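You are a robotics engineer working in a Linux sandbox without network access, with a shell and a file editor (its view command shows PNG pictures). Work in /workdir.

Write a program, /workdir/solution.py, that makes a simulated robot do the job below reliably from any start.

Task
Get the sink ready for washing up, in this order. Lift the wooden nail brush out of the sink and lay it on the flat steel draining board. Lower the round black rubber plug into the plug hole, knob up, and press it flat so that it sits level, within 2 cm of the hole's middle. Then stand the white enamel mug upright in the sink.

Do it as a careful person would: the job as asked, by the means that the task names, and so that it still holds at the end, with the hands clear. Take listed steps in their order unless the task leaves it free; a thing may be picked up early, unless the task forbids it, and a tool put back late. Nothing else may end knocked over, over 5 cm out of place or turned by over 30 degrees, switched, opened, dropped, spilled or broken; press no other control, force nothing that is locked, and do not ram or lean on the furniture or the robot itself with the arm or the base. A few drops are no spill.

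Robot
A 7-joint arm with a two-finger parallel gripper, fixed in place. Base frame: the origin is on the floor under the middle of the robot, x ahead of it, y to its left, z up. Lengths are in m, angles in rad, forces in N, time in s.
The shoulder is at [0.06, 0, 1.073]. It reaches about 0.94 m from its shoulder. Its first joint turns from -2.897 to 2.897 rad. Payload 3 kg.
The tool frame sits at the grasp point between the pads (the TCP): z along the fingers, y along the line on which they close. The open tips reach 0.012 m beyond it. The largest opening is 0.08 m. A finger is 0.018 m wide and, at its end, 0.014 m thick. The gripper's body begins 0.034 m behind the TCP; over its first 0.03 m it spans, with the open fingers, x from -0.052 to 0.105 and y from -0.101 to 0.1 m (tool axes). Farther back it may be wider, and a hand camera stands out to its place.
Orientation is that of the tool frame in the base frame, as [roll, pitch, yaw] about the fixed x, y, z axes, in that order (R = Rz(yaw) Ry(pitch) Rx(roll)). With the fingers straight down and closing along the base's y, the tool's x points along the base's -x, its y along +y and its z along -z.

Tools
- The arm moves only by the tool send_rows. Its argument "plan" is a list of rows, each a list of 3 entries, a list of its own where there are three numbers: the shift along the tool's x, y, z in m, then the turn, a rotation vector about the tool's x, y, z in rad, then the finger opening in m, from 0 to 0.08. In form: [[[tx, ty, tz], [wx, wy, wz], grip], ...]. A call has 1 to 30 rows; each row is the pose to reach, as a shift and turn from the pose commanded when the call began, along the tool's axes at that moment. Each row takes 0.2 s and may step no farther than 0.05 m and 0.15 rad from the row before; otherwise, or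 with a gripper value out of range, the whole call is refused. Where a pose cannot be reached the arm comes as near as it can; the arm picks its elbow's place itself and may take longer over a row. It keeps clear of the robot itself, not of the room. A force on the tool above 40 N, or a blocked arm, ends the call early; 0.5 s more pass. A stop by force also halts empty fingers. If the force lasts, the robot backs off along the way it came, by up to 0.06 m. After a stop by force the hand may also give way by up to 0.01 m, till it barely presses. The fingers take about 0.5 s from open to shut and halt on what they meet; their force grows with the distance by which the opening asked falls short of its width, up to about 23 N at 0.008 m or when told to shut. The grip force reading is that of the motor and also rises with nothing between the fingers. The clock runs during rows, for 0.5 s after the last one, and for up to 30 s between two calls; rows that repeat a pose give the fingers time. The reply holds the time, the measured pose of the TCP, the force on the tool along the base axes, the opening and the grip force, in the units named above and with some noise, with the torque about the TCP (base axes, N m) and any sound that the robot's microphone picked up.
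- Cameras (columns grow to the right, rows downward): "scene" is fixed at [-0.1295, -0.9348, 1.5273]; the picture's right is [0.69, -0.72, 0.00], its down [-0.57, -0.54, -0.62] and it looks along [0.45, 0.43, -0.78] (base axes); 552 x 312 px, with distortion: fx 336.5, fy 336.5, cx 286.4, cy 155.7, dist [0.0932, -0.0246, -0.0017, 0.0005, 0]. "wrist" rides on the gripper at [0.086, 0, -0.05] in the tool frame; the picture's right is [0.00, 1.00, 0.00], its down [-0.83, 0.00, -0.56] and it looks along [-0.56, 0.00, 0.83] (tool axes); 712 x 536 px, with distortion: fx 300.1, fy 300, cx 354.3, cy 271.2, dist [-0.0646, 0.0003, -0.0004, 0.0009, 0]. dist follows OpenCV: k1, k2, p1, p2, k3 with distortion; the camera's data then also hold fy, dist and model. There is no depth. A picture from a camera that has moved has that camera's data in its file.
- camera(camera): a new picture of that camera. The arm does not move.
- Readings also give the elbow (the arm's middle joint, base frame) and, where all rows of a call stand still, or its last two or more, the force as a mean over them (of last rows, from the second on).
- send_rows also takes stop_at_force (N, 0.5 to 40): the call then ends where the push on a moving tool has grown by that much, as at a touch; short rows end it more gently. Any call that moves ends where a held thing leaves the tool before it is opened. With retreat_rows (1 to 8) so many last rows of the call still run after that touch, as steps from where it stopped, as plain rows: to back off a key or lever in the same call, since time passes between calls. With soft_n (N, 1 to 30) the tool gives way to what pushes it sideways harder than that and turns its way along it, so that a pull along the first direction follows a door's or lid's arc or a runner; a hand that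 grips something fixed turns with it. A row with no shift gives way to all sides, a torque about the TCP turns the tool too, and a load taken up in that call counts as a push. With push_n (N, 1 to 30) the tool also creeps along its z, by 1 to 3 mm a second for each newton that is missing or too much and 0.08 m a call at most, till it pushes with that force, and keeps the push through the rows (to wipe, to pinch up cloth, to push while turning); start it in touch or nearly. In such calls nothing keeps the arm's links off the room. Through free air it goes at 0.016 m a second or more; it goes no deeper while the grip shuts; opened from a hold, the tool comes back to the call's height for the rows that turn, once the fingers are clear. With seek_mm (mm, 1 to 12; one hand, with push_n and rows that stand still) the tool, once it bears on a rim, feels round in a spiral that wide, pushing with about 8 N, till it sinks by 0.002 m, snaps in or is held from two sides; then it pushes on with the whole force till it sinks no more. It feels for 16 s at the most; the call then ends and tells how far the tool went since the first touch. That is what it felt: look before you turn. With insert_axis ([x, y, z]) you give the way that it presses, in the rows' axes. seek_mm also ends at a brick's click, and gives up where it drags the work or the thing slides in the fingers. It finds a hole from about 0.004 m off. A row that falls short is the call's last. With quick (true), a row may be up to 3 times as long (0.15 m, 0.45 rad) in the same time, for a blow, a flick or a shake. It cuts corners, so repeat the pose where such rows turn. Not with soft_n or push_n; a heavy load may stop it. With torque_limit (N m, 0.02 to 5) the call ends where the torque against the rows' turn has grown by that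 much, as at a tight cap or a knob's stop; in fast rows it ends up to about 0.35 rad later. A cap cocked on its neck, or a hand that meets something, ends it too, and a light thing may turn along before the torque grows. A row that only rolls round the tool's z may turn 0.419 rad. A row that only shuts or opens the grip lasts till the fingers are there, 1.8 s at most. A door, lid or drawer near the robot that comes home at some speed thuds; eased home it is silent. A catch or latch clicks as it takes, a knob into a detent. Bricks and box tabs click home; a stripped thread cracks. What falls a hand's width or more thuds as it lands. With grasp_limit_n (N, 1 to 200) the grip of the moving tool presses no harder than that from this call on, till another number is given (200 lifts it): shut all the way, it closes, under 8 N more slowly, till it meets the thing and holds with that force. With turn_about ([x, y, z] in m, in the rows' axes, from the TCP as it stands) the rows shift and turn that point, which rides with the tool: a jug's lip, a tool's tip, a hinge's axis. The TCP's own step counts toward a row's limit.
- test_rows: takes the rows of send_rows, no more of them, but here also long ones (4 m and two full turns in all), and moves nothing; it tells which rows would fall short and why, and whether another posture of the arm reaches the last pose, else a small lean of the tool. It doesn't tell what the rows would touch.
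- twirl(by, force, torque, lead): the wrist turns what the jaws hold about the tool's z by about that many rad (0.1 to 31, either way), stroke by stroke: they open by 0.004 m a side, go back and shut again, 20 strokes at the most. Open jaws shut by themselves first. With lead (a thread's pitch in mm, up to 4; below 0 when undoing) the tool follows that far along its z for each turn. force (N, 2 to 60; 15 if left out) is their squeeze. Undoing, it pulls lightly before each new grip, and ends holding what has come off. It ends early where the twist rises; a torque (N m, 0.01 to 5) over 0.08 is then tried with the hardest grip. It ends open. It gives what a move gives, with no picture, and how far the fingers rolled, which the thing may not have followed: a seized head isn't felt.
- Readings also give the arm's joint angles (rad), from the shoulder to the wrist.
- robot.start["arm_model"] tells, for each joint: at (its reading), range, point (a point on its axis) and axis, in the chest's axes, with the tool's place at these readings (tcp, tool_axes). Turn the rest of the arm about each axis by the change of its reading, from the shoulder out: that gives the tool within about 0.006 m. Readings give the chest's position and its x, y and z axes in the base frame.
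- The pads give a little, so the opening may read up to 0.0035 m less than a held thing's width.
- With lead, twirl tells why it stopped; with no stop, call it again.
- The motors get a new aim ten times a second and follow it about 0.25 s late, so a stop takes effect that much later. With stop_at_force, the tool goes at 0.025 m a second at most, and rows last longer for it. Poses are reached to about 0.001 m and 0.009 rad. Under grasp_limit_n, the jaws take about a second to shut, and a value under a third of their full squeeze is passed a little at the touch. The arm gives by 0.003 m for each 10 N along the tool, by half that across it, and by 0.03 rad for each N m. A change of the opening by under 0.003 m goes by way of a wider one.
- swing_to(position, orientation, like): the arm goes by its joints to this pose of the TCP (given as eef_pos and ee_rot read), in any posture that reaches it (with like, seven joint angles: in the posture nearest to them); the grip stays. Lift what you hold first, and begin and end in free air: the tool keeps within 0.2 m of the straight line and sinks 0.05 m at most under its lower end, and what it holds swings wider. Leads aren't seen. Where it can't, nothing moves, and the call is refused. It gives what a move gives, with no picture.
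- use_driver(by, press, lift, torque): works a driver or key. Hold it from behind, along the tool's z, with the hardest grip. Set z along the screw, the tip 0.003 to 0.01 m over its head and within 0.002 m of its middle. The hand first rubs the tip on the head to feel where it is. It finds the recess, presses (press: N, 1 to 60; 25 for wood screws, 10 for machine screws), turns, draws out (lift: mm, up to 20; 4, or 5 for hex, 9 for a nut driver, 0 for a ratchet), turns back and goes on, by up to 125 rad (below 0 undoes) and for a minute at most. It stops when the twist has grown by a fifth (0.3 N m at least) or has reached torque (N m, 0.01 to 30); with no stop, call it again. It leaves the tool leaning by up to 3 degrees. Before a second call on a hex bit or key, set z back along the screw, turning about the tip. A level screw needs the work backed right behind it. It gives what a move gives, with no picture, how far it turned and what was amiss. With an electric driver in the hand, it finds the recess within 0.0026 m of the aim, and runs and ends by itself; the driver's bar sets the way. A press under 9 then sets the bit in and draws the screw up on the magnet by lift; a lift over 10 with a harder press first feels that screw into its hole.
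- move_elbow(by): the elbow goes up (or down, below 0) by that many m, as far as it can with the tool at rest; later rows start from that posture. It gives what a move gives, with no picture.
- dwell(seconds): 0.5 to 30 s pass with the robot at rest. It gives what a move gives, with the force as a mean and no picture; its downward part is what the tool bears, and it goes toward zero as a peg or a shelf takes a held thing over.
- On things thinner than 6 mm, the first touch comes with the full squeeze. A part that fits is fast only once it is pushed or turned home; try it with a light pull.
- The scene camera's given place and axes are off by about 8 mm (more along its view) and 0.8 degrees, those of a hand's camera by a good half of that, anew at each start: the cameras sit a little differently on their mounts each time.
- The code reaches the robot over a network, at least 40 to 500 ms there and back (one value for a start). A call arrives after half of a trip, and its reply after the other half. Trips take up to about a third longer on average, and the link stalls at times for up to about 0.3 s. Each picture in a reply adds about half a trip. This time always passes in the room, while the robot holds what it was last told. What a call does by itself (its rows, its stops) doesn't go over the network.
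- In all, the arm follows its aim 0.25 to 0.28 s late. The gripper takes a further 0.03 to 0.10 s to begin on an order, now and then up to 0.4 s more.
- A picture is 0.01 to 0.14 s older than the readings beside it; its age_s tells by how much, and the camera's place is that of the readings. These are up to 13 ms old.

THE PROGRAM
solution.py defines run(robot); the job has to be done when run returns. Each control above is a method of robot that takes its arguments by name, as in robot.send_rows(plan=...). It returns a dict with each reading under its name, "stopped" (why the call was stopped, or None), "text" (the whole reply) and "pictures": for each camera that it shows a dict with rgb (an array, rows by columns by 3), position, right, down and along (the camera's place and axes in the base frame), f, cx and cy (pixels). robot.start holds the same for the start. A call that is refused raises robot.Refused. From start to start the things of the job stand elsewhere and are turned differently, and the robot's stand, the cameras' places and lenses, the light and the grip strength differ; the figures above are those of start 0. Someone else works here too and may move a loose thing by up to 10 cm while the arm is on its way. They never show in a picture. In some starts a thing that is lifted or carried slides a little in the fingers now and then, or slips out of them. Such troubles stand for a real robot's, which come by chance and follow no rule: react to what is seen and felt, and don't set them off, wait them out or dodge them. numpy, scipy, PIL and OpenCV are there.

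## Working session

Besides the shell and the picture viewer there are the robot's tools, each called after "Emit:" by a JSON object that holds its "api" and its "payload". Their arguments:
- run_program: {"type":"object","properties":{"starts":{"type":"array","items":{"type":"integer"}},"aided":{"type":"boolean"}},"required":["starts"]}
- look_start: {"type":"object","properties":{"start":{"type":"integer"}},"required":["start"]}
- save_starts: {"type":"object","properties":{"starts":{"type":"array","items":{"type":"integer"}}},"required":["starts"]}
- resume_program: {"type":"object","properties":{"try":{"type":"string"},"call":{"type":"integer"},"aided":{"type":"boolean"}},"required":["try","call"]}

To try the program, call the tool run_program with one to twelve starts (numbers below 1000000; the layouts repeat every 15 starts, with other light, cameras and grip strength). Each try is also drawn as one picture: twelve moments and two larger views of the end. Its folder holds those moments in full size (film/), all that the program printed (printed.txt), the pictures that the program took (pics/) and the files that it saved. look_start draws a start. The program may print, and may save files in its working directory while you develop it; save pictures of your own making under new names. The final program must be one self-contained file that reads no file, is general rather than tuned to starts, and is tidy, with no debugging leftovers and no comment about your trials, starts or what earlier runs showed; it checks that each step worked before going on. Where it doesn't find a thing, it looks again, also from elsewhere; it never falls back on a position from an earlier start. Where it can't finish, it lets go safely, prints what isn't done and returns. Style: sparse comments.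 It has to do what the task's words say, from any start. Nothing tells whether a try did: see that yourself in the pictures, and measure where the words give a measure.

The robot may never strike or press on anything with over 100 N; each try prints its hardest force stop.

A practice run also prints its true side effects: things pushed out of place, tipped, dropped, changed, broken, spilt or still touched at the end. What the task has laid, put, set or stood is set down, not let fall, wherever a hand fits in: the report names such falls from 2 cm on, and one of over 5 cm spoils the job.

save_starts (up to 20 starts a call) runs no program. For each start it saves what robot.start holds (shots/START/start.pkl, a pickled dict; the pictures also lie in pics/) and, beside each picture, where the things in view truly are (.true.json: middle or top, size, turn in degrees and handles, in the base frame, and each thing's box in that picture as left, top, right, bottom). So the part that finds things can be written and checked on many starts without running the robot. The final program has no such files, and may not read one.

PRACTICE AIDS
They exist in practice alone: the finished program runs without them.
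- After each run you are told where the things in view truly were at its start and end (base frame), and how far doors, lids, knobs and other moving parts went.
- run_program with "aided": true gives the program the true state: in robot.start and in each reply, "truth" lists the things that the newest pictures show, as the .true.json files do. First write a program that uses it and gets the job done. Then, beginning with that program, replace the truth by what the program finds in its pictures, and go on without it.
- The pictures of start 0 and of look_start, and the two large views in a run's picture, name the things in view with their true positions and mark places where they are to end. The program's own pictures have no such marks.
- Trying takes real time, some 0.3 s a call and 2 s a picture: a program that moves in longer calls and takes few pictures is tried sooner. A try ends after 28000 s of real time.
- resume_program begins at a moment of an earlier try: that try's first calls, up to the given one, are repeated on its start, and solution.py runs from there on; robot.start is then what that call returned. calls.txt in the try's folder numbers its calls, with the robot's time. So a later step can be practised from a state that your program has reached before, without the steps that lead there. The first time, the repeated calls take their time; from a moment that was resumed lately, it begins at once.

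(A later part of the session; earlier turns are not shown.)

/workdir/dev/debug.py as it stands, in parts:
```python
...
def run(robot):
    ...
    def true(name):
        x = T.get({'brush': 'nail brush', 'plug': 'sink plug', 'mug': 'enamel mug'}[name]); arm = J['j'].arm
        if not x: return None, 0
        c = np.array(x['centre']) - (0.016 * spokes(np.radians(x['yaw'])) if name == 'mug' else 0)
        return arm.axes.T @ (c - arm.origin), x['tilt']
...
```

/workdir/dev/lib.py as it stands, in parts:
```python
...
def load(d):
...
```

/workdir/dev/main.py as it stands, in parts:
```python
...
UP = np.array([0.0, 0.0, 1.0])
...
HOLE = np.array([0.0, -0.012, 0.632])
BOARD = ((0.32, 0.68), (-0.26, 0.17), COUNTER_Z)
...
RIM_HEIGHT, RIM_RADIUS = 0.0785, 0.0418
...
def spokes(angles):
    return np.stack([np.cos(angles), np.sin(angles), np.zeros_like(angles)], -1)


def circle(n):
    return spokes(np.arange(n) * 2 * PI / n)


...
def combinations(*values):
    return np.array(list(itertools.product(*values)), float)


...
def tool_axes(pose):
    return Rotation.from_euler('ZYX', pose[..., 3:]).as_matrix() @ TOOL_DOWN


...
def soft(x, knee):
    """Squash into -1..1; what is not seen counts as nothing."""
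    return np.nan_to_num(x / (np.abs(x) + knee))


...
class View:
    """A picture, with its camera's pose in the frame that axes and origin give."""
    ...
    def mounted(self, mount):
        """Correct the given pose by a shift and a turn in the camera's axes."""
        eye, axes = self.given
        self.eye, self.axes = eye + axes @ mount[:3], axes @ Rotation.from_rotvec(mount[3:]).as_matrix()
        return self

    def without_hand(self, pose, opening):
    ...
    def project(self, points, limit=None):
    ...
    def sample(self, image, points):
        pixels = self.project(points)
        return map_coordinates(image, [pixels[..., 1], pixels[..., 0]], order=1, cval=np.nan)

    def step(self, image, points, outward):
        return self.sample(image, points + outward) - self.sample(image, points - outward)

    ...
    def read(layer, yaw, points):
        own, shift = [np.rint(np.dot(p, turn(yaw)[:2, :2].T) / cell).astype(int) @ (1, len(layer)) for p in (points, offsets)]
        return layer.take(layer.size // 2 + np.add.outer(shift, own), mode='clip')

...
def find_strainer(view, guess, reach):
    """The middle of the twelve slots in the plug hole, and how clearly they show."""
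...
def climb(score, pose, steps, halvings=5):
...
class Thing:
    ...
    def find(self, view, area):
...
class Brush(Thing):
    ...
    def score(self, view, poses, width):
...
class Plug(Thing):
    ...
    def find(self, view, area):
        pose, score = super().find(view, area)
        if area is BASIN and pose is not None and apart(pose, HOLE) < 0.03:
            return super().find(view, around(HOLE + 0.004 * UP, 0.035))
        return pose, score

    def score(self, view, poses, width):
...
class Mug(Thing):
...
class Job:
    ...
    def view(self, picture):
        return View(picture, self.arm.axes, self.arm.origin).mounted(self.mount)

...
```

View /tmp/m.png

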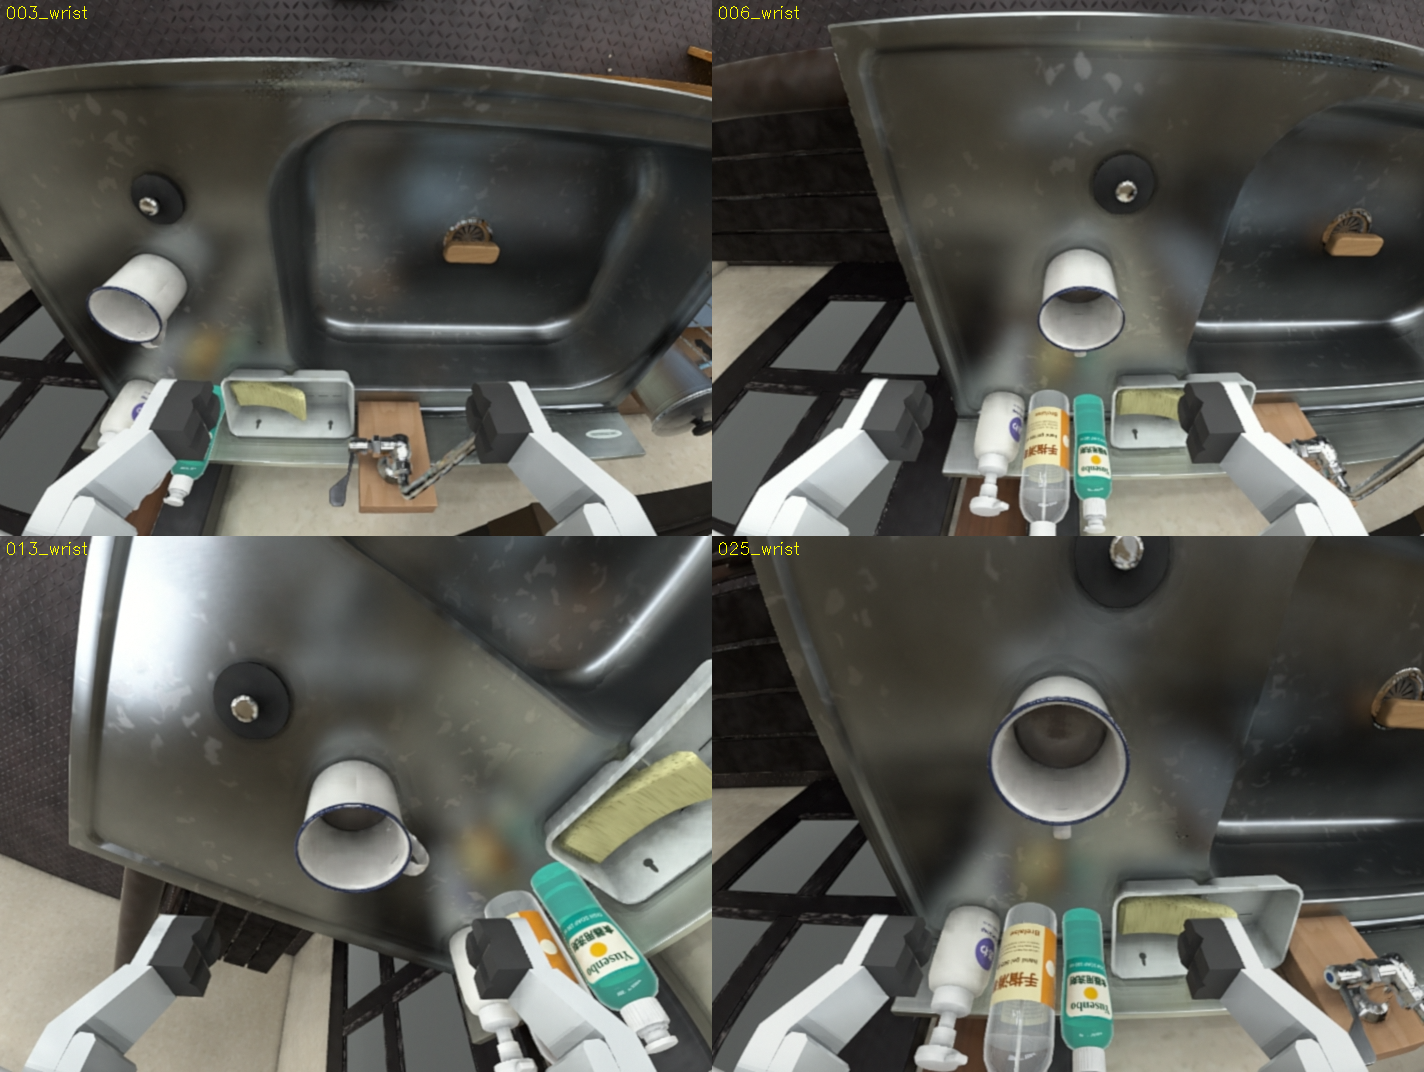

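```bash
cd /workdir; cat > dev/ov.py <<'E'
import sys,pickle,numpy as np,cv2
sys.path.insert(0,'/workdir/dev')
import main as M
def getview(run,i,mask=True):
    log=pickle.load(open(f'/workdir/runs/{run}/log.pkl','rb')) if isinstance(run,str) else run
    cam,rep,st=log[i]
    v=M.View(rep['pictures'][cam],st['axes'],st['origin']).mounted(st['mount'])
    if mask: v.without_hand(st['pose'],st['opening'])
    return v,rep,st
def tr(rep,st,name):
    for x in rep.get('truth',[]):
        if x['name']==name:
            c=np.array(x['centre']) - (0.016*M.spokes(np.radians(x['yaw'])) if 'mug' in name else 0)
            return st['axes'].T@(c-st['origin']),x
    return None,None
E
python3 - <<'E'
import sys;sys.path.insert(0,'/workdir/dev')
from ov import *
ims=[]
for i in (2,5,7,9):
    v,rep,st=getview('008_start22',i)
    c,x=tr(rep,st,'enamel mug'); print(x, st['mount'], v.focal, v.dist)
    m=M.Mug(M.BOARD); p,s=m.find(v,M.BOARD)
    print(M.climb(lambda q:m.score(v,q,0.001),p,(0.002,0.002,0.003,0)))
    S=4
    px=v.project(np.r_[c[:2],0.794+M.RIM_HEIGHT]).astype(int)
    im=cv2.resize(v.rgb[...,::-1].astype(np.uint8),None,fx=S,fy=S,interpolation=cv2.INTER_CUBIC)
    for col,cc in (((0,255,0),c),((0,0,255),p)):
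        for q in v.project(np.r_[cc[:2],0.794+M.RIM_HEIGHT]+M.RIM_RADIUS*M.circle(40)): cv2.circle(im,tuple(((q+.5)*S).astype(int)),2,col,-1)
    ims.append(cv2.getRectSubPix(im,(640,640),tuple(map(float,px*S))))
cv2.imwrite('/tmp/m.png',np.vstack([np.hstack(ims[:2]),np.hstack(ims[2:])]))
E
```

```text
{'name': 'enamel mug', 'centre': [0.676, -0.286, 0.834], 'size': [0.118, 0.086, 0.08], 'yaw': 1.0, 'tilt': 0, 'foot_top_z': [0.794, 0.874], 'handles': [[0.733, -0.285, 0.845]]} [0. 0. 0. 0. 0. 0.] [300.1 300. ] [-0.0646  0.0003 -0.0004  0.0009  0.    ]
(array([ 0.48575 , -0.03025 ,  0.807875,  0.      ]), np.float32(0.6319581))
{'name': 'enamel mug', 'centre': [0.676, -0.286, 0.834], 'size': [0.118, 0.086, 0.08], 'yaw': 1.0, 'tilt': 0, 'foot_top_z': [0.794, 0.874], 'handles': [[0.733, -0.285, 0.845]]} [0. 0. 0. 0. 0. 0.] [300.1 300. ] [-0.0646  0.0003 -0.0004  0.0009  0.    ]
(array([ 0.4965  , -0.015   ,  0.787625,  0.      ]), np.float32(0.252456))
{'name': 'enamel mug', 'centre': [0.676, -0.286, 0.834], 'size': [0.118, 0.086, 0.08], 'yaw': 1.0, 'tilt': 0, 'foot_top_z': [0.794, 0.874], 'handles': [[0.733, -0.285, 0.845]]} [0. 0. 0. 0. 0. 0.] [300.1 300. ] [-0.0646  0.0003 -0.0004  0.0009  0.    ]
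(array([ 0.472875, -0.0155  ,  0.794375,  0.      ]), np.float32(0.18954086))
{'name': 'enamel mug', 'centre': [0.676, -0.286, 0.834], 'size': [0.118, 0.086, 0.08], 'yaw': 1.0, 'tilt': 0, 'foot_top_z': [0.794, 0.874], 'handles': [[0.733, -0.285, 0.845]]} [0. 0. 0. 0. 0. 0.] [300.1 300. ] [-0.0646  0.0003 -0.0004  0.0009  0.    ]
(array([ 0.486125, -0.01325 ,  0.790625,  0.      ]), np.float32(0.19089615))
```

View /tmp/m.png

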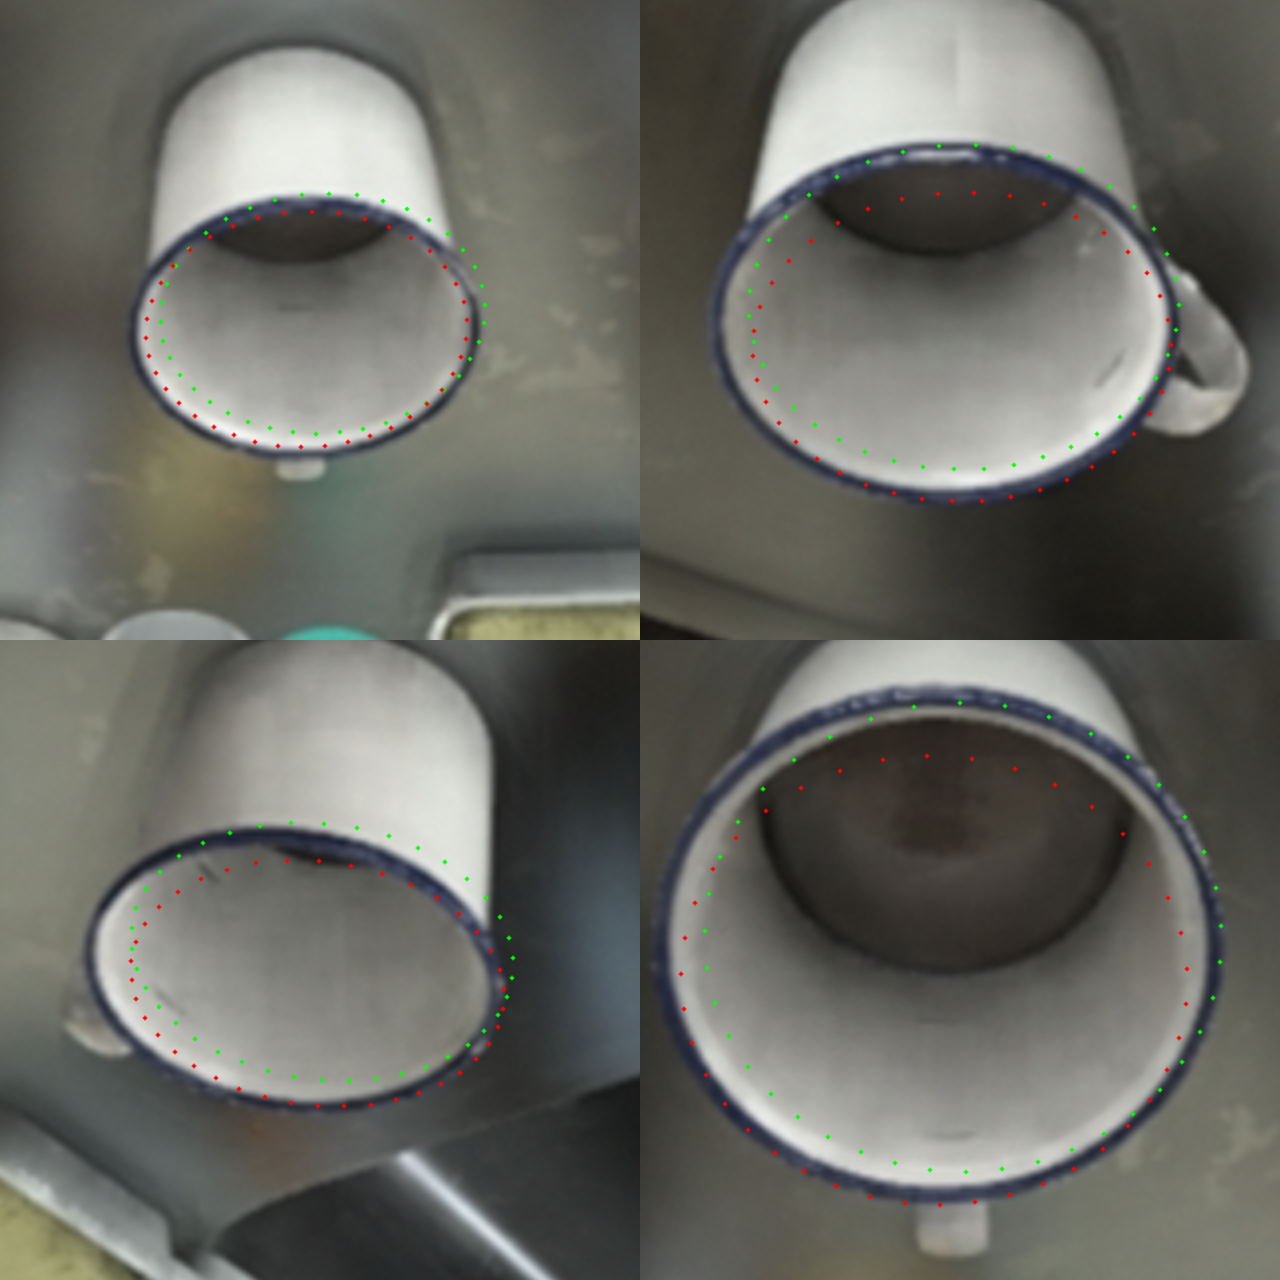

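```bash
cd /workdir; python3 - <<'E'
import sys;sys.path.insert(0,'/workdir/dev')
from ov import *
np.set_printoptions(suppress=True,linewidth=150)
m=pickle.load(open('dev/mounts.pkl','rb'))
for k,v in m.items(): print(k,(np.array(v)*1000).round(1))
ims=[]
for run in ('008_start22','008_start21','007_start0','008_start13'):
    v,rep,st=getview(run,2,False)
    im=cv2.resize(v.rgb[340:536,0:712,::-1].astype(np.uint8),None,fx=2,fy=2,interpolation=cv2.INTER_CUBIC)
    ims.append(im)
cv2.imwrite('/tmp/m.png',np.vstack(ims))
E
cat dev/lib.py | head -70
```

```text
/workdir/runs/003_start0 [ -0.3  -1.9  -7.5 -11.1   0.6   6.3]
/workdir/runs/005_start1 [ 0.8  1.3 -2.4  0.  -0.1  0.8]
/workdir/runs/005_start2 [ 1.2 -4.2  0.9 -5.5 12.3  6.3]
/workdir/runs/005_start3 [ 2.6 -3.9  5.5 -3.5 -0.2  4.7]
/workdir/runs/005_start4 [ 1.1  1.4  1.9 -4.5  6.5 -3.2]
/workdir/runs/005_start5 [ 2.4  2.7 -3.9 -5.6 -2.2 -2.5]
/workdir/runs/005_start6 [ 4.8 -3.8  9.2 -3.9  2.5  0.4]
/workdir/runs/005_start7 [-5.7 -5.1 -8.1 -3.4 -1.6 -1.4]
/workdir/runs/005_start8 [-1.2  0.5 -1.1 -4.4  0.8  1. ]
/workdir/runs/005_start9 [ 0.5  2.5 -0.3  1.4  1.2  2.7]
/workdir/runs/005_start10 [-3.2 -3.2  4.   7.5 -3.4  0.6]
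/workdir/runs/005_start11 [-0.4  3.2 -1.8 -7.9 -2.8 -4.9]
/workdir/runs/005_start12 [  2.6   6.5   1.5  -5.7   1.7 -14.5]
import pickle,json,numpy as np,cv2,glob,os
def truth(s):
    t={}
    for c in ('scene','wrist'):
        for x in json.load(open(f'/workdir/shots/{s}/pics/000_{c}.true.json'))['things']: t[x['name']]=x
    return t
def start(s): return pickle.load(open(f'/workdir/shots/{s}/start.pkl','rb'))
def sinkframe(t):
    S=t['sink'];a=np.radians(S['yaw'])
    R=np.array([[np.cos(a),-np.sin(a),0],[np.sin(a),np.cos(a),0],[0,0,1]])
    return R,np.array([S['top'][0],S['top'][1],0])
def proj(p,X):
    d=X-np.asarray(p['position'])
    z=d@np.asarray(p['along']);zz=np.maximum(z,1e-3)
    x=d@np.asarray(p['right'])/zz;y=d@np.asarray(p['down'])/zz
    k1,k2,p1,p2,k3=p['dist'];r2=x*x+y*y
    g=1+k1*r2+k2*r2*r2
    u=p['f']*(x*g+2*p1*x*y+p2*(r2+2*x*x))+p['cx'];v=p['fy']*(y*g+p1*(r2+2*y*y)+2*p2*x*y)+p['cy']
    bad=(z<0.01)|(r2>3.5)
    return np.stack([np.where(bad,-1e4,u),np.where(bad,-1e4,v)],-1)
def ray(p,uv):
    K=np.array([[p['f'],0,p['cx']],[0,p['fy'],p['cy']],[0,0,1]])
    n=cv2.undistortPointsIter(np.array(uv,float).reshape(-1,1,2),K,np.array(p['dist'],float),None,None,(3,50,1e-9)).reshape(-1,2)
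    d=n[:,:1]*np.asarray(p['right'])+n[:,1:]*np.asarray(p['down'])+np.asarray(p['along'])
    return d/np.linalg.norm(d,axis=1,keepdims=True)
def ortho(p,R,o,z,ur=(-0.45,0.8),vr=(-0.35,0.4),res=0.001):
    U,V=np.meshgrid(np.arange(ur[0],ur[1],res),np.arange(vr[1],vr[0],-res))
    X=np.stack([U,V,np.full_like(U,z)],-1)@R.T+o
    m=proj(p,X).astype(np.float32)
    im=cv2.remap(p['rgb'],m[...,0],m[...,1],cv2.INTER_CUBIC)
    h,w=p['rgb'].shape[:2]
    ok=(m[...,0]>0)&(m[...,0]<w-1)&(m[...,1]>0)&(m[...,1]<h-1)
    return im,ok
def tri(obs):
    A=np.zeros((3,3));b=np.zeros(3)
    for o,d in obs:
        M=np.eye(3)-np.outer(d,d);A+=M;b+=M@o
    x=np.linalg.solve(A,b)
    return x,[round(float(np.linalg.norm(np.cross(x-o,d))),4) for o,d in obs]
from scipy.spatial.transform import Rotation as Rot
from scipy.optimize import least_squares, minimize
from scipy import ndimage as ndi
def exactframe(t):
    R,o=sinkframe(t);r=-R.T@o
    r[0]=0.096+round((r[0]-0.096)/0.05)*0.05;r[1]=-0.632+round((r[1]+0.632)/0.05)*0.05
    return R,-R@r
def tosink(p,R,o):
    q=dict(p);q['position']=R.T@(np.asarray(p['position'])-o)
    for k in('right','down','along'): q[k]=R.T@np.asarray(p[k])
    return q
def load(d):
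    L=pickle.load(open(d+'/log.pkl','rb'))
    t={x['name']:x for x in L[0][1]['truth']}
    R,o=exactframe(t);out=[]
    for tag,r in L:
        c='wrist' if 'wrist' in r['pictures'] else 'scene'
        tr={}
        for x in r['truth']:
            if x['name'] in('nail brush','sink plug','enamel mug'):
                c0=R.T@(np.array(x['centre'])-o);yaw=np.radians(x['yaw']-t['sink']['yaw'])
                if x['name']=='enamel mug': c0=c0-0.016*np.array([np.cos(yaw),np.sin(yaw),0])
                tr[x['name'].split()[1]]=(c0,yaw,x['tilt'])
        out.append((tag,tosink(r['pictures'][c],R,o),tr,c))
    return out
def mounted(p,m):
    "m: shift (camera axes), rotvec (camera axes)"
    A=np.stack([p['right'],p['down'],p['along']],1);q=dict(p)
    q['position']=p['position']+A@m[:3];A=A@Rot.from_rotvec(m[3:6]).as_matrix()
    q['right'],q['down'],q['along']=A.T
    return q
```

View /tmp/m.png

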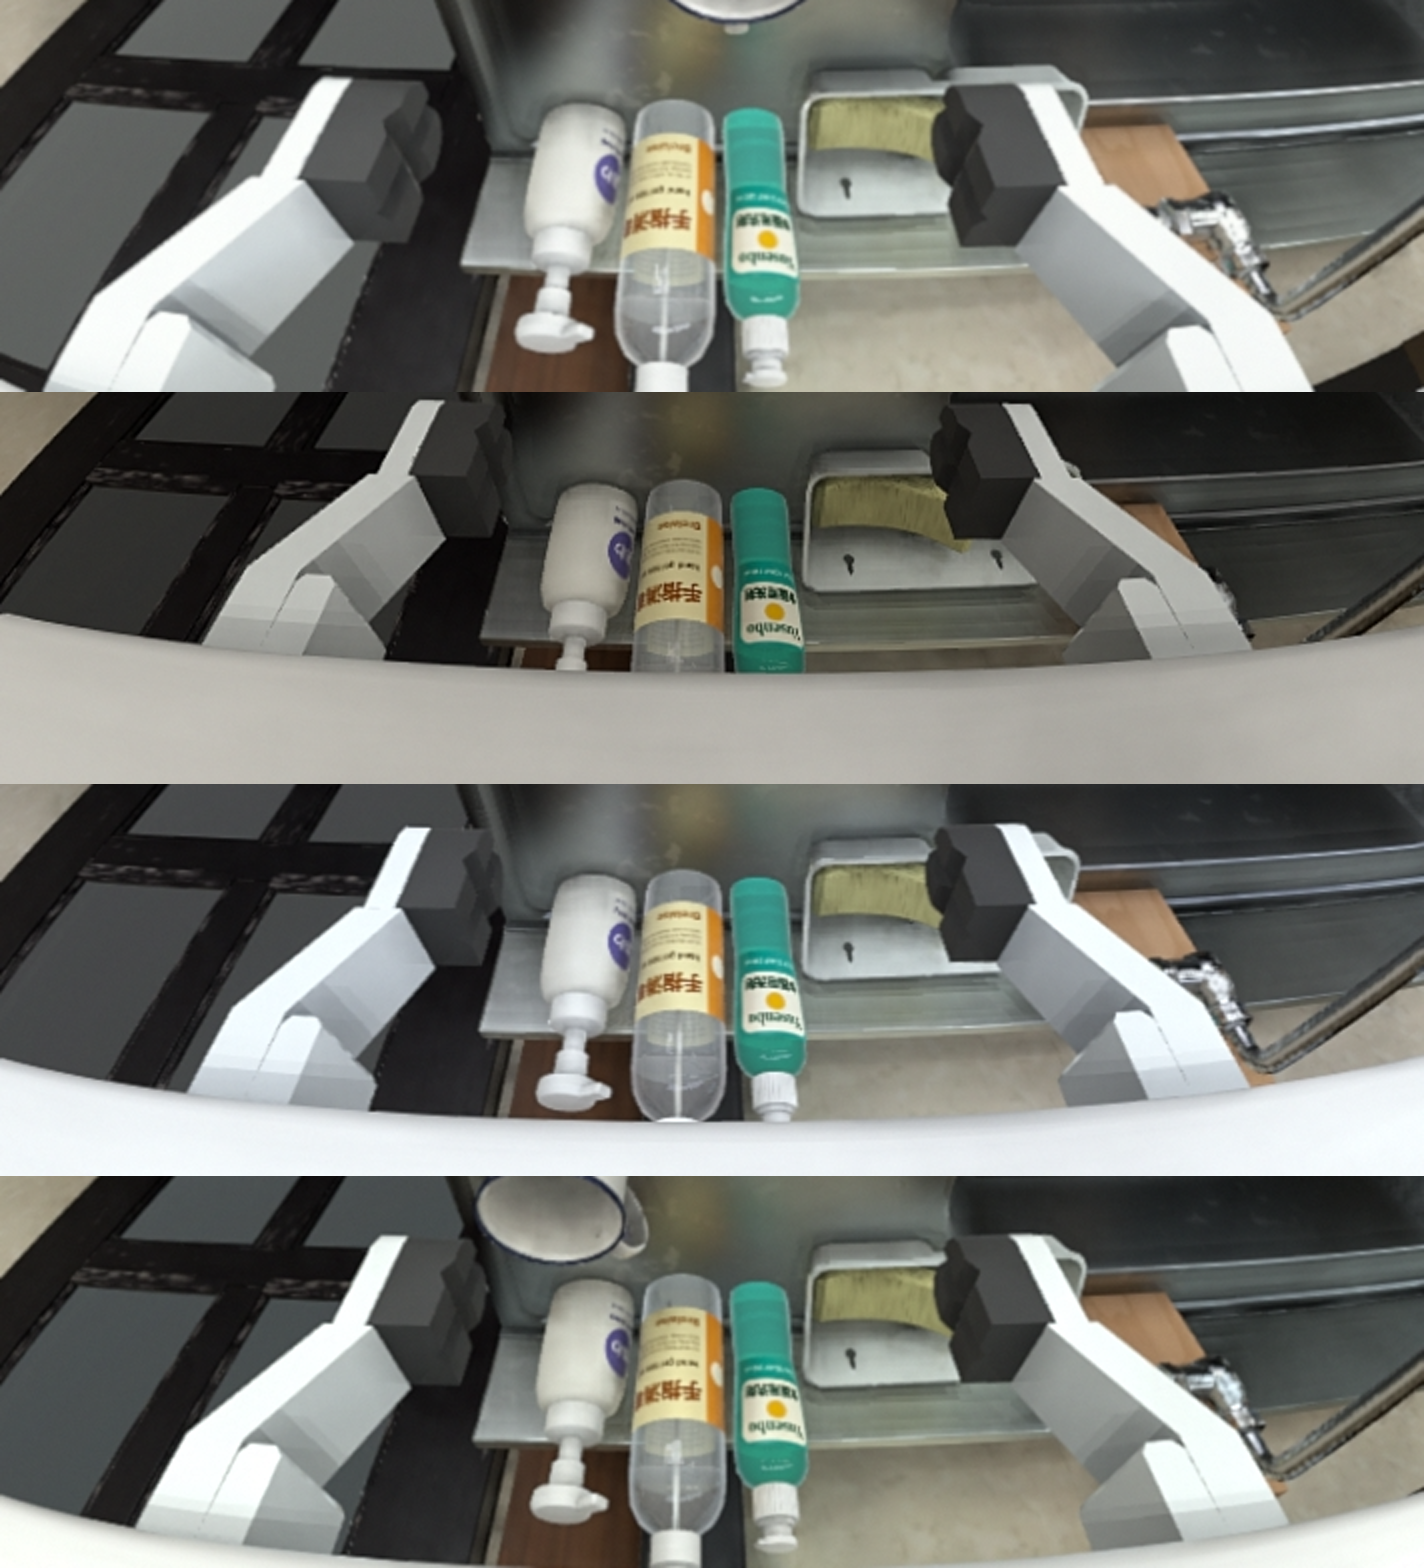

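```bash
cd /workdir; grep -n "def toolof" -A14 dev/lib.py; grep -n RUNS dev/lib.py; cat > dev/t3.py <<'E'
import sys;sys.path.insert(0,'/workdir/dev')
from ov import *
from main import *
import lib
np.set_printoptions(suppress=True,linewidth=150)
def toolview(rep,cam='wrist'):
    R=Rotation.from_euler('xyz',rep['ee_rot']).as_matrix()
    return View(rep['pictures'][cam],R,np.array(rep['eef_pos']))
PAD=np.array([0.009,0.0095,-0.0065])
def find_pad(view,opening,side,PAD=PAD):
    corner=(PAD+(0,opening/2,0))*(1,side,1)
    along=np.linspace(0.002,0.014,8)[:,None]
    edges=corner+np.stack([along*(0,0,1),along*(-1,0,0)])
    out=np.array([(0,side,0),(0,0,-1)])[:,None]
    def score(shifts,width):
        return soft(view.step(view.grey,edges+(shifts@view.axes.T)[:,None,None],out*width),0.7).mean(-1).prod(-1)
    def score(shifts,width):
        c=soft(view.step(view.grey,edges+(shifts@view.axes.T)[:,None,None],out*width),0.7).mean(-1)
        return c.min(-1)+c.mean(-1)
    shifts=combinations(*[np.arange(-0.018,0.018,0.001)]*2,(0,))
    s=score(shifts,0.0015)
    shift,fit=climb(lambda s:score(s,0.0005),shifts[s.argmax()],(0.0005,0.0005,0))
    other=s[np.linalg.norm(shifts-shift,axis=1)>0.005].max()
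    return corner,view.project(corner+view.axes@shift),fit,s.max(),other
if __name__=='__main__':
    m=pickle.load(open('/workdir/dev/mounts.pkl','rb'))
    obs=[];ims=[]
    for d,mt in m.items():
        L=pickle.load(open(d+'/log.pkl','rb'))
        for tag,r in L:
            if 'wrist' not in r['pictures']: continue
            v=toolview(r).mounted(mt)
            for side in(-1,1):
                c,px,fit,s,o=find_pad(v,r['opening'],side)
                obs.append((d,v.eye,v.axes,v,r['opening'],side,px,fit,s,o))
                if tag==L[1][0] and len(ims)<24:
                    im=cv2.getRectSubPix(v.rgb[...,::-1].astype(np.uint8),(80,80),tuple(map(float,px)));im=cv2.resize(im,None,fx=3,fy=3,interpolation=cv2.INTER_CUBIC);cv2.circle(im,(120,120),2,(0,0,255),-1);ims.append(im)
    cv2.imwrite('/tmp/m.png',np.vstack([np.hstack(ims[i:i+6]) for i in range(0,24,6)]))
    print(np.percentile([o[7] for o in obs],[0,1,5,50]),np.percentile([o[8] for o in obs],[0,1,5,50]),np.percentile([o[9] for o in obs],[50,95,99,100]))
    def res(q): return np.array([o[3].project((q+(0,o[4]/2,0))*(1,o[5],1))-o[6] for o in obs])
    f=least_squares(lambda q:res(q).ravel(),PAD,loss='soft_l1',x_scale=0.001);print(f.x)
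    R=res(f.x)
    for d in m:
        print(d[-8:],[ (np.median(R[[i for i,o in enumerate(obs) if o[0]==d and o[5]==s]],0).round(1),np.std(R[[i for i,o in enumerate(obs) if o[0]==d and o[5]==s]],0).round(1)) for s in(-1,1)])
E
python3 dev/t3.py
```

```text
76:def toolof(p):
77-    R=np.stack([p['right'],p['down'],p['along']],1)@CAMA.T
78-    return p['position']-R@CAMP,R
74:RUNS=['/workdir/runs/003_start0']+[f'/workdir/runs/005_start{s}' for s in range(1,13)]Traceback (most recent call last):
  File "/workdir/dev/t3.py", line 32, in <module>
    v=toolview(r).mounted(mt)
      ~~~~~~~~^^^
  File "/workdir/dev/t3.py", line 7, in toolview
    R=Rotation.from_euler('xyz',rep['ee_rot']).as_matrix()
                                ~~~^^^^^^^^^^
KeyError: 'ee_rot'
```

View /tmp/m.png

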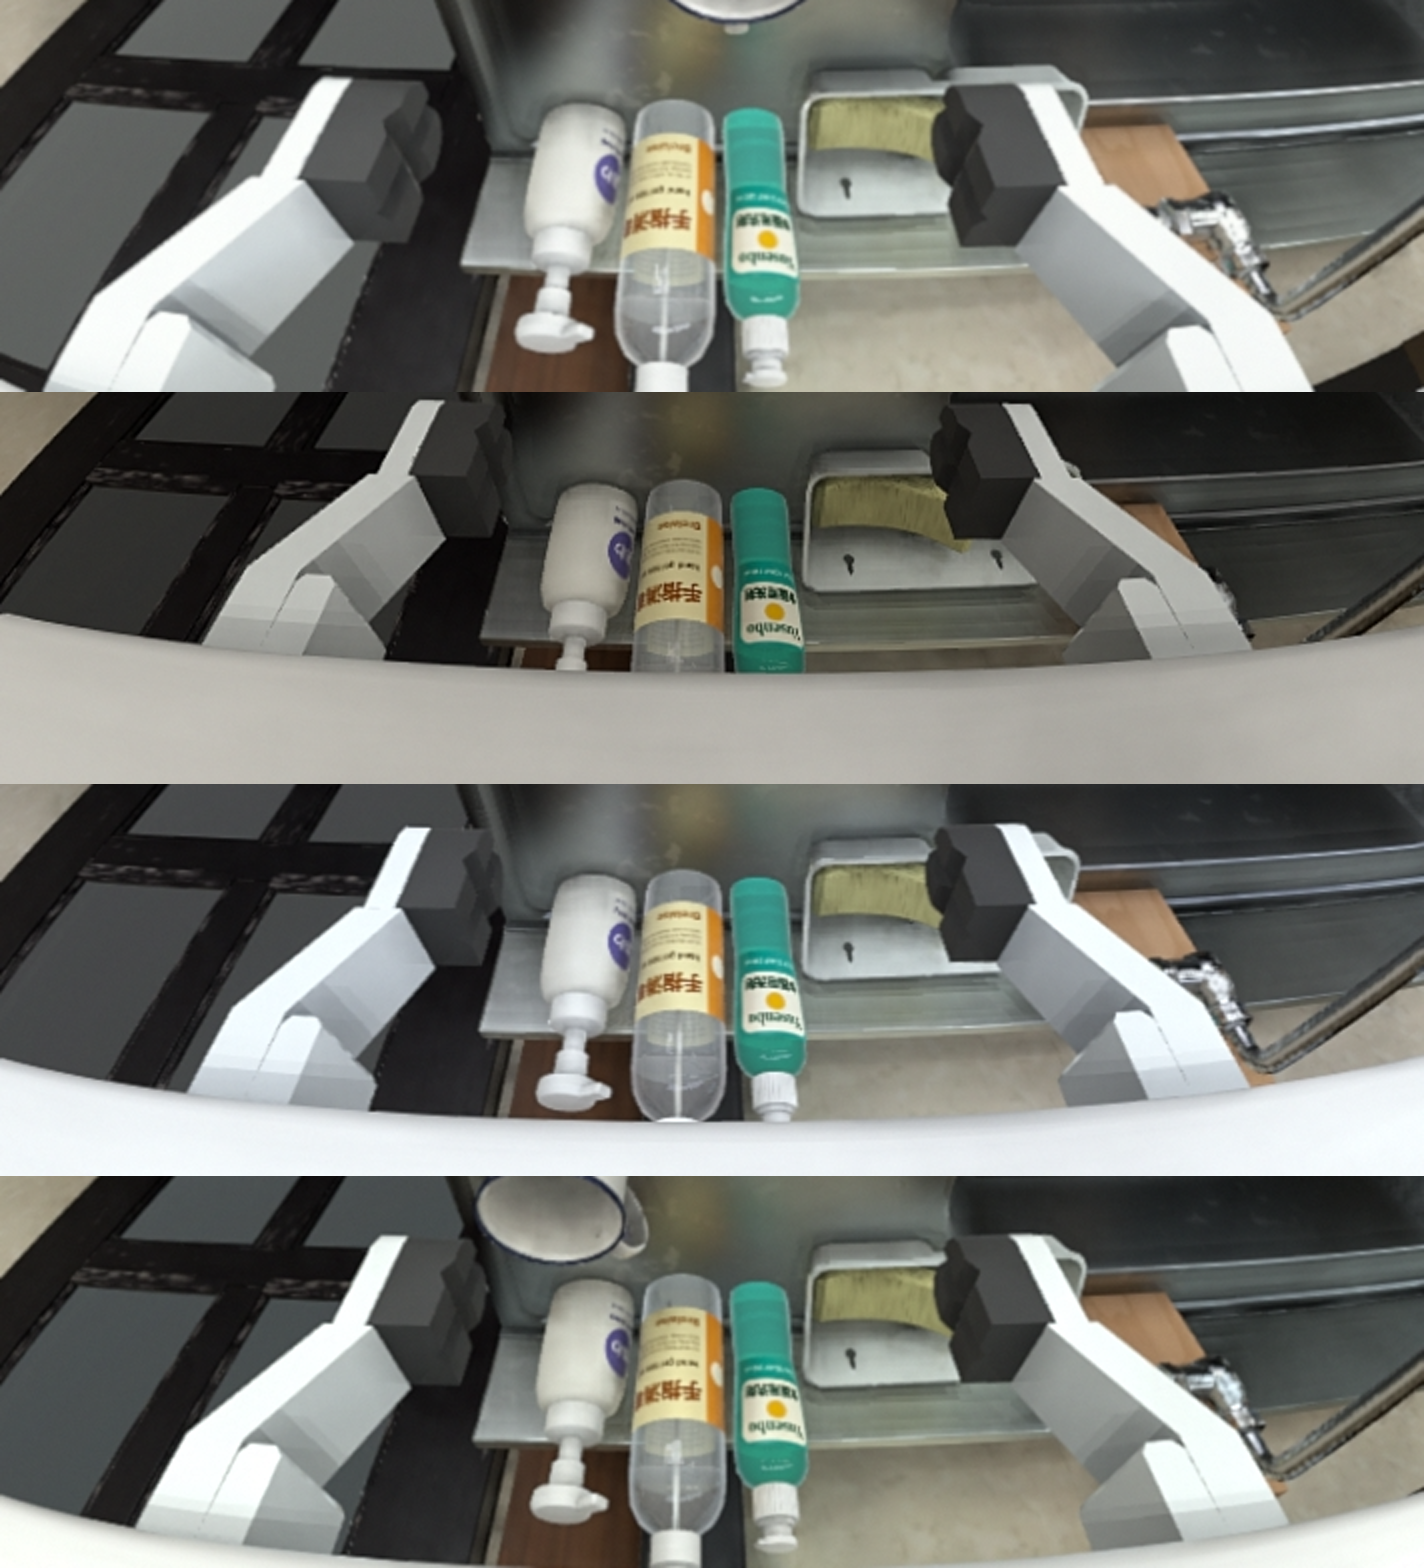

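```bash
cd /workdir; python3 - <<'E'
s=open('dev/t3.py').read()
s=s[:s.index("if __name__")]+'''
if __name__=='__main__':
    import glob
    data={};ims=[]
    for d in sorted(glob.glob('/workdir/runs/00[78]_*')):
        L=pickle.load(open(d+'/log.pkl','rb'));pads=[];holes=[]
        for i,(cam,r,st) in enumerate(L):
            if st is None: continue
            A=st['axes']@tool_axes(st['pose']);o=st['origin']+st['axes']@st['pose'][:3]
            v=View(r['pictures'][cam],A,o).mounted(L[-1][2]['mount'])
            for side in(-1,1):
                c,px,fit,s,oth=find_pad(v,st['opening'],side)
                pads.append((v,st['opening'],side,px,fit,s,oth))
                if i==2:
                    im=cv2.getRectSubPix(v.rgb[...,::-1].astype(np.uint8),(60,60),tuple(map(float,px)));im=cv2.resize(im,None,fx=2,fy=2,interpolation=cv2.INTER_CUBIC);cv2.circle(im,(60,60),1,(0,0,255),-1);ims.append(im)
            w,_,_=getview(L,i)
            if st['pose'][0]<0.25:
                pl,cl=find_strainer(w,HOLE,0.08 if i==1 else 0.02)
                if cl>0.25: holes.append((View(r['pictures'][cam]),w.project(pl),cl))
        for v in [p[0] for p in pads]+[h[0] for h in holes]: v.rgb=v.log=v.grey=v.blue=v.wood=None
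        st=L[-1][2];data[d]=(pads,holes,st['origin']+st['axes']@HOLE,st['mount'])
    pickle.dump(data,open('/tmp/pads.pkl','wb'))
    cv2.imwrite('/tmp/m.png',np.vstack([np.hstack(ims[i:i+7]) for i in range(0,28,7)]))
    P=[p for d in data.values() for p in d[0] if p[1]>0.06]
    print(np.percentile([o[4] for o in P],[0,1,5,50]),np.percentile([o[5] for o in P],[0,1,5,50]),np.percentile([o[6] for o in P],[50,95,99,100]))
'''
open('dev/t3.py','w').write(s)
E
python3 dev/t3.py
cat > dev/t4.py <<'E'
from t3 import *
data=pickle.load(open('/tmp/pads.pkl','rb'));K=list(data)
def res(q,show=False):
    out=[]
    for k,d in enumerate(K):
        pads,holes,h0,_=data[d];x=q[3+8*k:11+8*k]
        a=np.array([v.mounted(x[2:]).project((q[:3]+(0,op/2,0))*(1,s,1))-px for v,op,s,px,*_ in pads])
        b=np.array([(v.mounted(x[2:]).project(h0+np.r_[x[:2],0])-px) for v,px,c in holes])
        out+=[a.ravel()*0.7,b.ravel()*2,x[2:]/0.007]
        if show: print(d[-8:],(x*1000).round(1),(data[d][3]*1000).round(1),'pad med',np.median(abs(a)).round(2),'max',abs(a).max().round(1),'hole',abs(b).max().round(1))
    return np.concatenate(out)
q=np.r_[PAD,np.concatenate([np.r_[0,0,data[d][3]] for d in K])]
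f=least_squares(res,q,loss='soft_l1',x_scale=0.001,max_nfev=12);print(f.x[:3]);res(f.x,True)
E
cd dev; time python3 t4.py
```

```text
[0.78640836 0.82297069 0.99779397 1.13645518] [0.88726383 0.93351665 1.08366501 1.20812285] [0.59811106 0.82950553 0.94103868 1.23175287]
[ 0.01027968  0.00846223 -0.00539419]
7_start0 [  0.1   0.2  -0.3  -2.2  -8.2 -11.5   0.4   5.7] [ -0.6  -2.1  -7.8 -11.4   0.5   5.7] pad med 0.42 max 4.3 hole 0.4
7_start5 [ 0.2  0.1  2.3  2.9 -4.3 -4.5 -1.2 -3.8] [ 2.4  2.5 -4.1 -4.9 -1.3 -3.9] pad med 0.92 max 3.0 hole 0.4
_start13 [-0.1  0.4 -0.3 -1.8 -1.8  0.6  5.7  3.2] [-0.7 -2.1 -1.5  0.4  6.   3.5] pad med 0.63 max 2.9 hole 0.8
_start14 [-0.  -0.1 -1.1  2.3 -2.5  1.5 -2.4 -6.7] [-0.8  2.5 -2.   1.6 -2.6 -7. ] pad med 0.54 max 6.3 hole 0.4
_start16 [ 0.4  0.5  1.  -2.   2.  -5.6  2.8 -9.9] [ 0.2 -2.1  2.  -5.8  3.2 -9.4] pad med 0.78 max 4.1 hole 0.8
_start17 [-0.3  0.2 -5.7 -1.2 -2.6 -1.6  3.7 -3.9] [-6.3 -1.2 -2.5 -1.6  4.1 -3.5] pad med 0.64 max 59.1 hole 0.6
_start18 [ 0.3  0.2 -0.4  0.8  3.4  1.  -2.  -5.6] [-0.   0.7  3.5  0.9 -2.3 -5.6] pad med 0.6 max 4.1 hole 0.9
_start19 [ 0.1  0.1 -1.2  3.7  4.2 -1.6  3.2  3.6] [-1.1  3.8  4.5 -1.4  3.   3.3] pad med 0.57 max 3.2 hole 0.4
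_start21 [ -0.3   0.4  -1.5   3.6 -10.3  -5.5  -3.6  -4.7] [ -2.    3.4 -10.1  -5.7  -3.3  -4.7] pad med 0.71 max 6.8 hole 0.8
_start22 [-3.7  1.4  4.  -2.   7.8  0.   0.3 -0.4] [0. 0. 0. 0. 0. 0.] pad med 0.85 max 3.5 hole 1.2
_start23 [ 0.1 -0.9  1.2  2.4  2.5 -3.9  4.2 -1. ] [ 2.3  2.4  2.7 -3.9  3.7 -1.7] pad med 0.93 max 4.2 hole 1.2
_start24 [ 0.1 -0.6 -1.9 -0.1  7.   0.8 -4.7 -5.1] [-1.3  0.4  7.7  1.1 -4.9 -5.1] pad med 0.77 max 5.8 hole 1.3
_start25 [-0.   0.3  6.1 -2.3  1.4 -5.   4.1  6.5] [ 5.7 -2.4  1.5 -5.2  4.3  6.5] pad med 0.87 max 5.9 hole 0.7
_start26 [-0.1  0.   2.1  2.6 -0.1  5.   5.8  4.4] [2.2 2.8 0.3 5.1 5.7 4.2] pad med 0.87 max 3.5 hole 0.3
real	1m25.656s
user	1m19.594s
sys	0m0.204s
```

View /tmp/m.png

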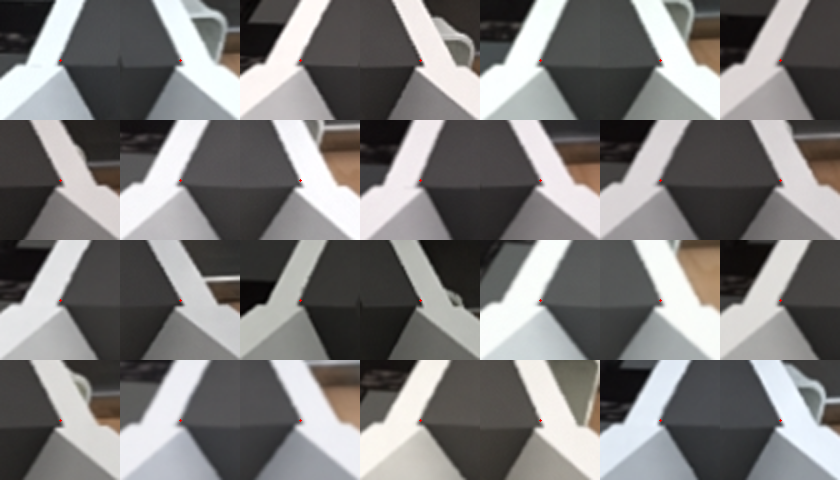

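```bash
cd /workdir/dev; cat > t5.py <<'E'
from t3 import *
import main as M, glob
for d in sorted(glob.glob('/workdir/runs/00[78]_*')):
    L=pickle.load(open(d+'/log.pkl','rb'));out=[]
    mt=L[-1][2]['mount'] if '22' not in d else np.array([4,-2,7.8,0,0.3,-0.4])/1000
    for i,(cam,r,st) in enumerate(L):
        if st is None: continue
        v,rep,st=getview(L,i);v.mounted(mt)
        c,x=tr(rep,st,'enamel mug')
        if c is None or x['tilt']>1: continue
        p=np.r_[c[:2],x['foot_top_z'][0],0];m=Mug(BOARD)
        if np.isnan(v.sample(v.grey,p[:3]+RIM_HEIGHT*UP+0.043*circle(12))).any(): continue
        best=None
        for rad in np.arange(0.040,0.0452,0.0004):
            M.RIM_RADIUS=rad
            q,s=climb(lambda q:m.score(v,q,0.0008),p,(0.003,0.003,0,0),4)
            if best is None or s>best[0]: best=(s,rad)
        out.append('%d:%.1f(%.2f,d%.2f)'%(i,best[1]*1000,best[0],np.linalg.norm(v.eye-p[:3]-RIM_HEIGHT*UP)))
    print(d[-8:],v.focal[0],*out[:6])
E
python3 t5.py
```

```text
7_start0 300.1 2:43.2(0.75,d0.27)
7_start5 300.1 1:43.2(0.77,d0.49) 2:42.8(0.71,d0.32)
_start13 300.1 1:44.0(0.64,d0.56) 16:43.2(0.74,d0.33) 17:43.2(0.72,d0.33) 18:44.0(0.59,d0.55)
_start14 300.1 1:43.2(0.70,d0.38) 2:43.2(0.72,d0.31) 17:43.6(0.75,d0.34) 18:43.6(0.74,d0.34) 19:44.4(0.49,d0.54)
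_start16 300.1 2:43.2(0.53,d0.35) 10:43.2(0.54,d0.36) 11:43.6(0.16,d0.20) 20:43.2(0.80,d0.30) 21:43.6(0.79,d0.30) 22:43.2(0.88,d0.15)
_start17 300.1 1:43.6(0.51,d0.56) 15:43.6(0.70,d0.31) 16:43.2(0.69,d0.31) 17:44.0(0.60,d0.56)
_start18 300.1 2:43.2(0.69,d0.32) 16:43.6(0.72,d0.32) 17:43.6(0.71,d0.32) 18:44.0(0.57,d0.55)
_start19 300.1 17:43.6(0.75,d0.33) 18:43.6(0.76,d0.33) 19:44.0(0.65,d0.56)
_start21 300.1 1:43.6(0.77,d0.44) 2:43.2(0.77,d0.31) 9:44.4(0.38,d0.20) 10:44.8(0.31,d0.20) 21:44.4(0.63,d0.61)
_start22 300.1 1:43.6(0.75,d0.44) 2:42.8(0.63,d0.31) 3:42.8(0.63,d0.31) 5:43.2(0.80,d0.23) 9:43.2(0.82,d0.19)
_start23 300.1 2:43.2(0.82,d0.26) 16:43.2(0.77,d0.30) 17:43.2(0.77,d0.30) 18:44.0(0.54,d0.55)
_start24 300.1 13:43.2(0.89,d0.13) 15:43.6(0.76,d0.31) 16:43.6(0.76,d0.31) 17:44.0(0.58,d0.56)
_start25 300.1 2:43.2(0.80,d0.28) 16:43.6(0.77,d0.30) 17:43.6(0.77,d0.30) 18:44.0(0.57,d0.54)
_start26 300.1 2:43.2(0.65,d0.32) 15:43.2(0.85,d0.30) 16:43.2(0.84,d0.30) 17:44.0(0.69,d0.55)
```

```bash
cd /workdir/dev; sed -i 's/^data=pickle.load(open(.\/tmp\/pads.pkl.,.rb.));K=list(data)/data={k:([p for p in v[0] if p[1]>0.079][:4],)+v[1:] for k,v in pickle.load(open("\/tmp\/pads.pkl","rb")).items()};K=list(data)/' t4.py; time python3 t4.py
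```

```text
[ 0.0099596   0.00856394 -0.00521429]
7_start0 [  0.1   0.2  -0.3  -2.2  -8.1 -11.7   0.2   5.4] [ -0.6  -2.1  -7.8 -11.4   0.5   5.7] pad med 0.18 max 1.0 hole 0.3
7_start5 [ 0.1  0.   2.4  2.9 -4.2 -4.1 -1.3 -3.8] [ 2.4  2.5 -4.1 -4.9 -1.3 -3.9] pad med 0.55 max 1.5 hole 0.2
_start13 [-0.2  0.2 -0.2 -2.  -1.6  0.8  5.1  2.7] [-0.7 -2.1 -1.5  0.4  6.   3.5] pad med 0.46 max 1.0 hole 0.5
_start14 [ 0.  -0.2 -1.1  2.4 -2.1  1.7 -2.2 -6.2] [-0.8  2.5 -2.   1.6 -2.6 -7. ] pad med 0.29 max 0.7 hole 0.3
_start16 [  0.1   0.3   0.7  -2.    2.   -5.6   2.7 -10. ] [ 0.2 -2.1  2.  -5.8  3.2 -9.4] pad med 0.44 max 1.0 hole 0.4
_start17 [-0.2  0.1 -5.8 -1.1 -2.3 -1.4  3.5 -4. ] [-6.3 -1.2 -2.5 -1.6  4.1 -3.5] pad med 0.22 max 0.9 hole 0.4
_start18 [ 0.1  0.2 -0.2  0.9  3.5  1.3 -1.6 -5.6] [-0.   0.7  3.5  0.9 -2.3 -5.6] pad med 0.61 max 2.3 hole 0.7
_start19 [ 0.   0.1 -1.2  3.6  4.2 -2.   3.5  4. ] [-1.1  3.8  4.5 -1.4  3.   3.3] pad med 0.39 max 1.2 hole 0.4
_start21 [ -0.2   0.2  -1.6   3.7 -10.1  -4.9  -4.1  -4.8] [ -2.    3.4 -10.1  -5.7  -3.3  -4.7] pad med 0.51 max 1.4 hole 0.7
_start22 [-4.   1.6  4.1 -2.   7.9  1.1  0.8 -1.3] [0. 0. 0. 0. 0. 0.] pad med 0.49 max 1.0 hole 0.9
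_start23 [ 0.1 -0.8  1.2  2.4  2.7 -3.9  4.9 -0.4] [ 2.3  2.4  2.7 -3.9  3.7 -1.7] pad med 0.67 max 1.5 hole 1.0
_start24 [ 0.1 -0.5 -1.8 -0.2  7.4  0.1 -4.4 -4.6] [-1.3  0.4  7.7  1.1 -4.9 -5.1] pad med 0.75 max 1.7 hole 1.0
_start25 [ 0.   0.2  6.2 -2.3  1.6 -5.1  3.6  6.1] [ 5.7 -2.4  1.5 -5.2  4.3  6.5] pad med 0.76 max 1.6 hole 0.6
_start26 [-0.  -0.   2.1  2.7  0.2  5.   5.8  4.4] [2.2 2.8 0.3 5.1 5.7 4.2] pad med 0.36 max 0.7 hole 0.2
real	0m20.514s
user	0m21.090s
sys	0m0.089s
```

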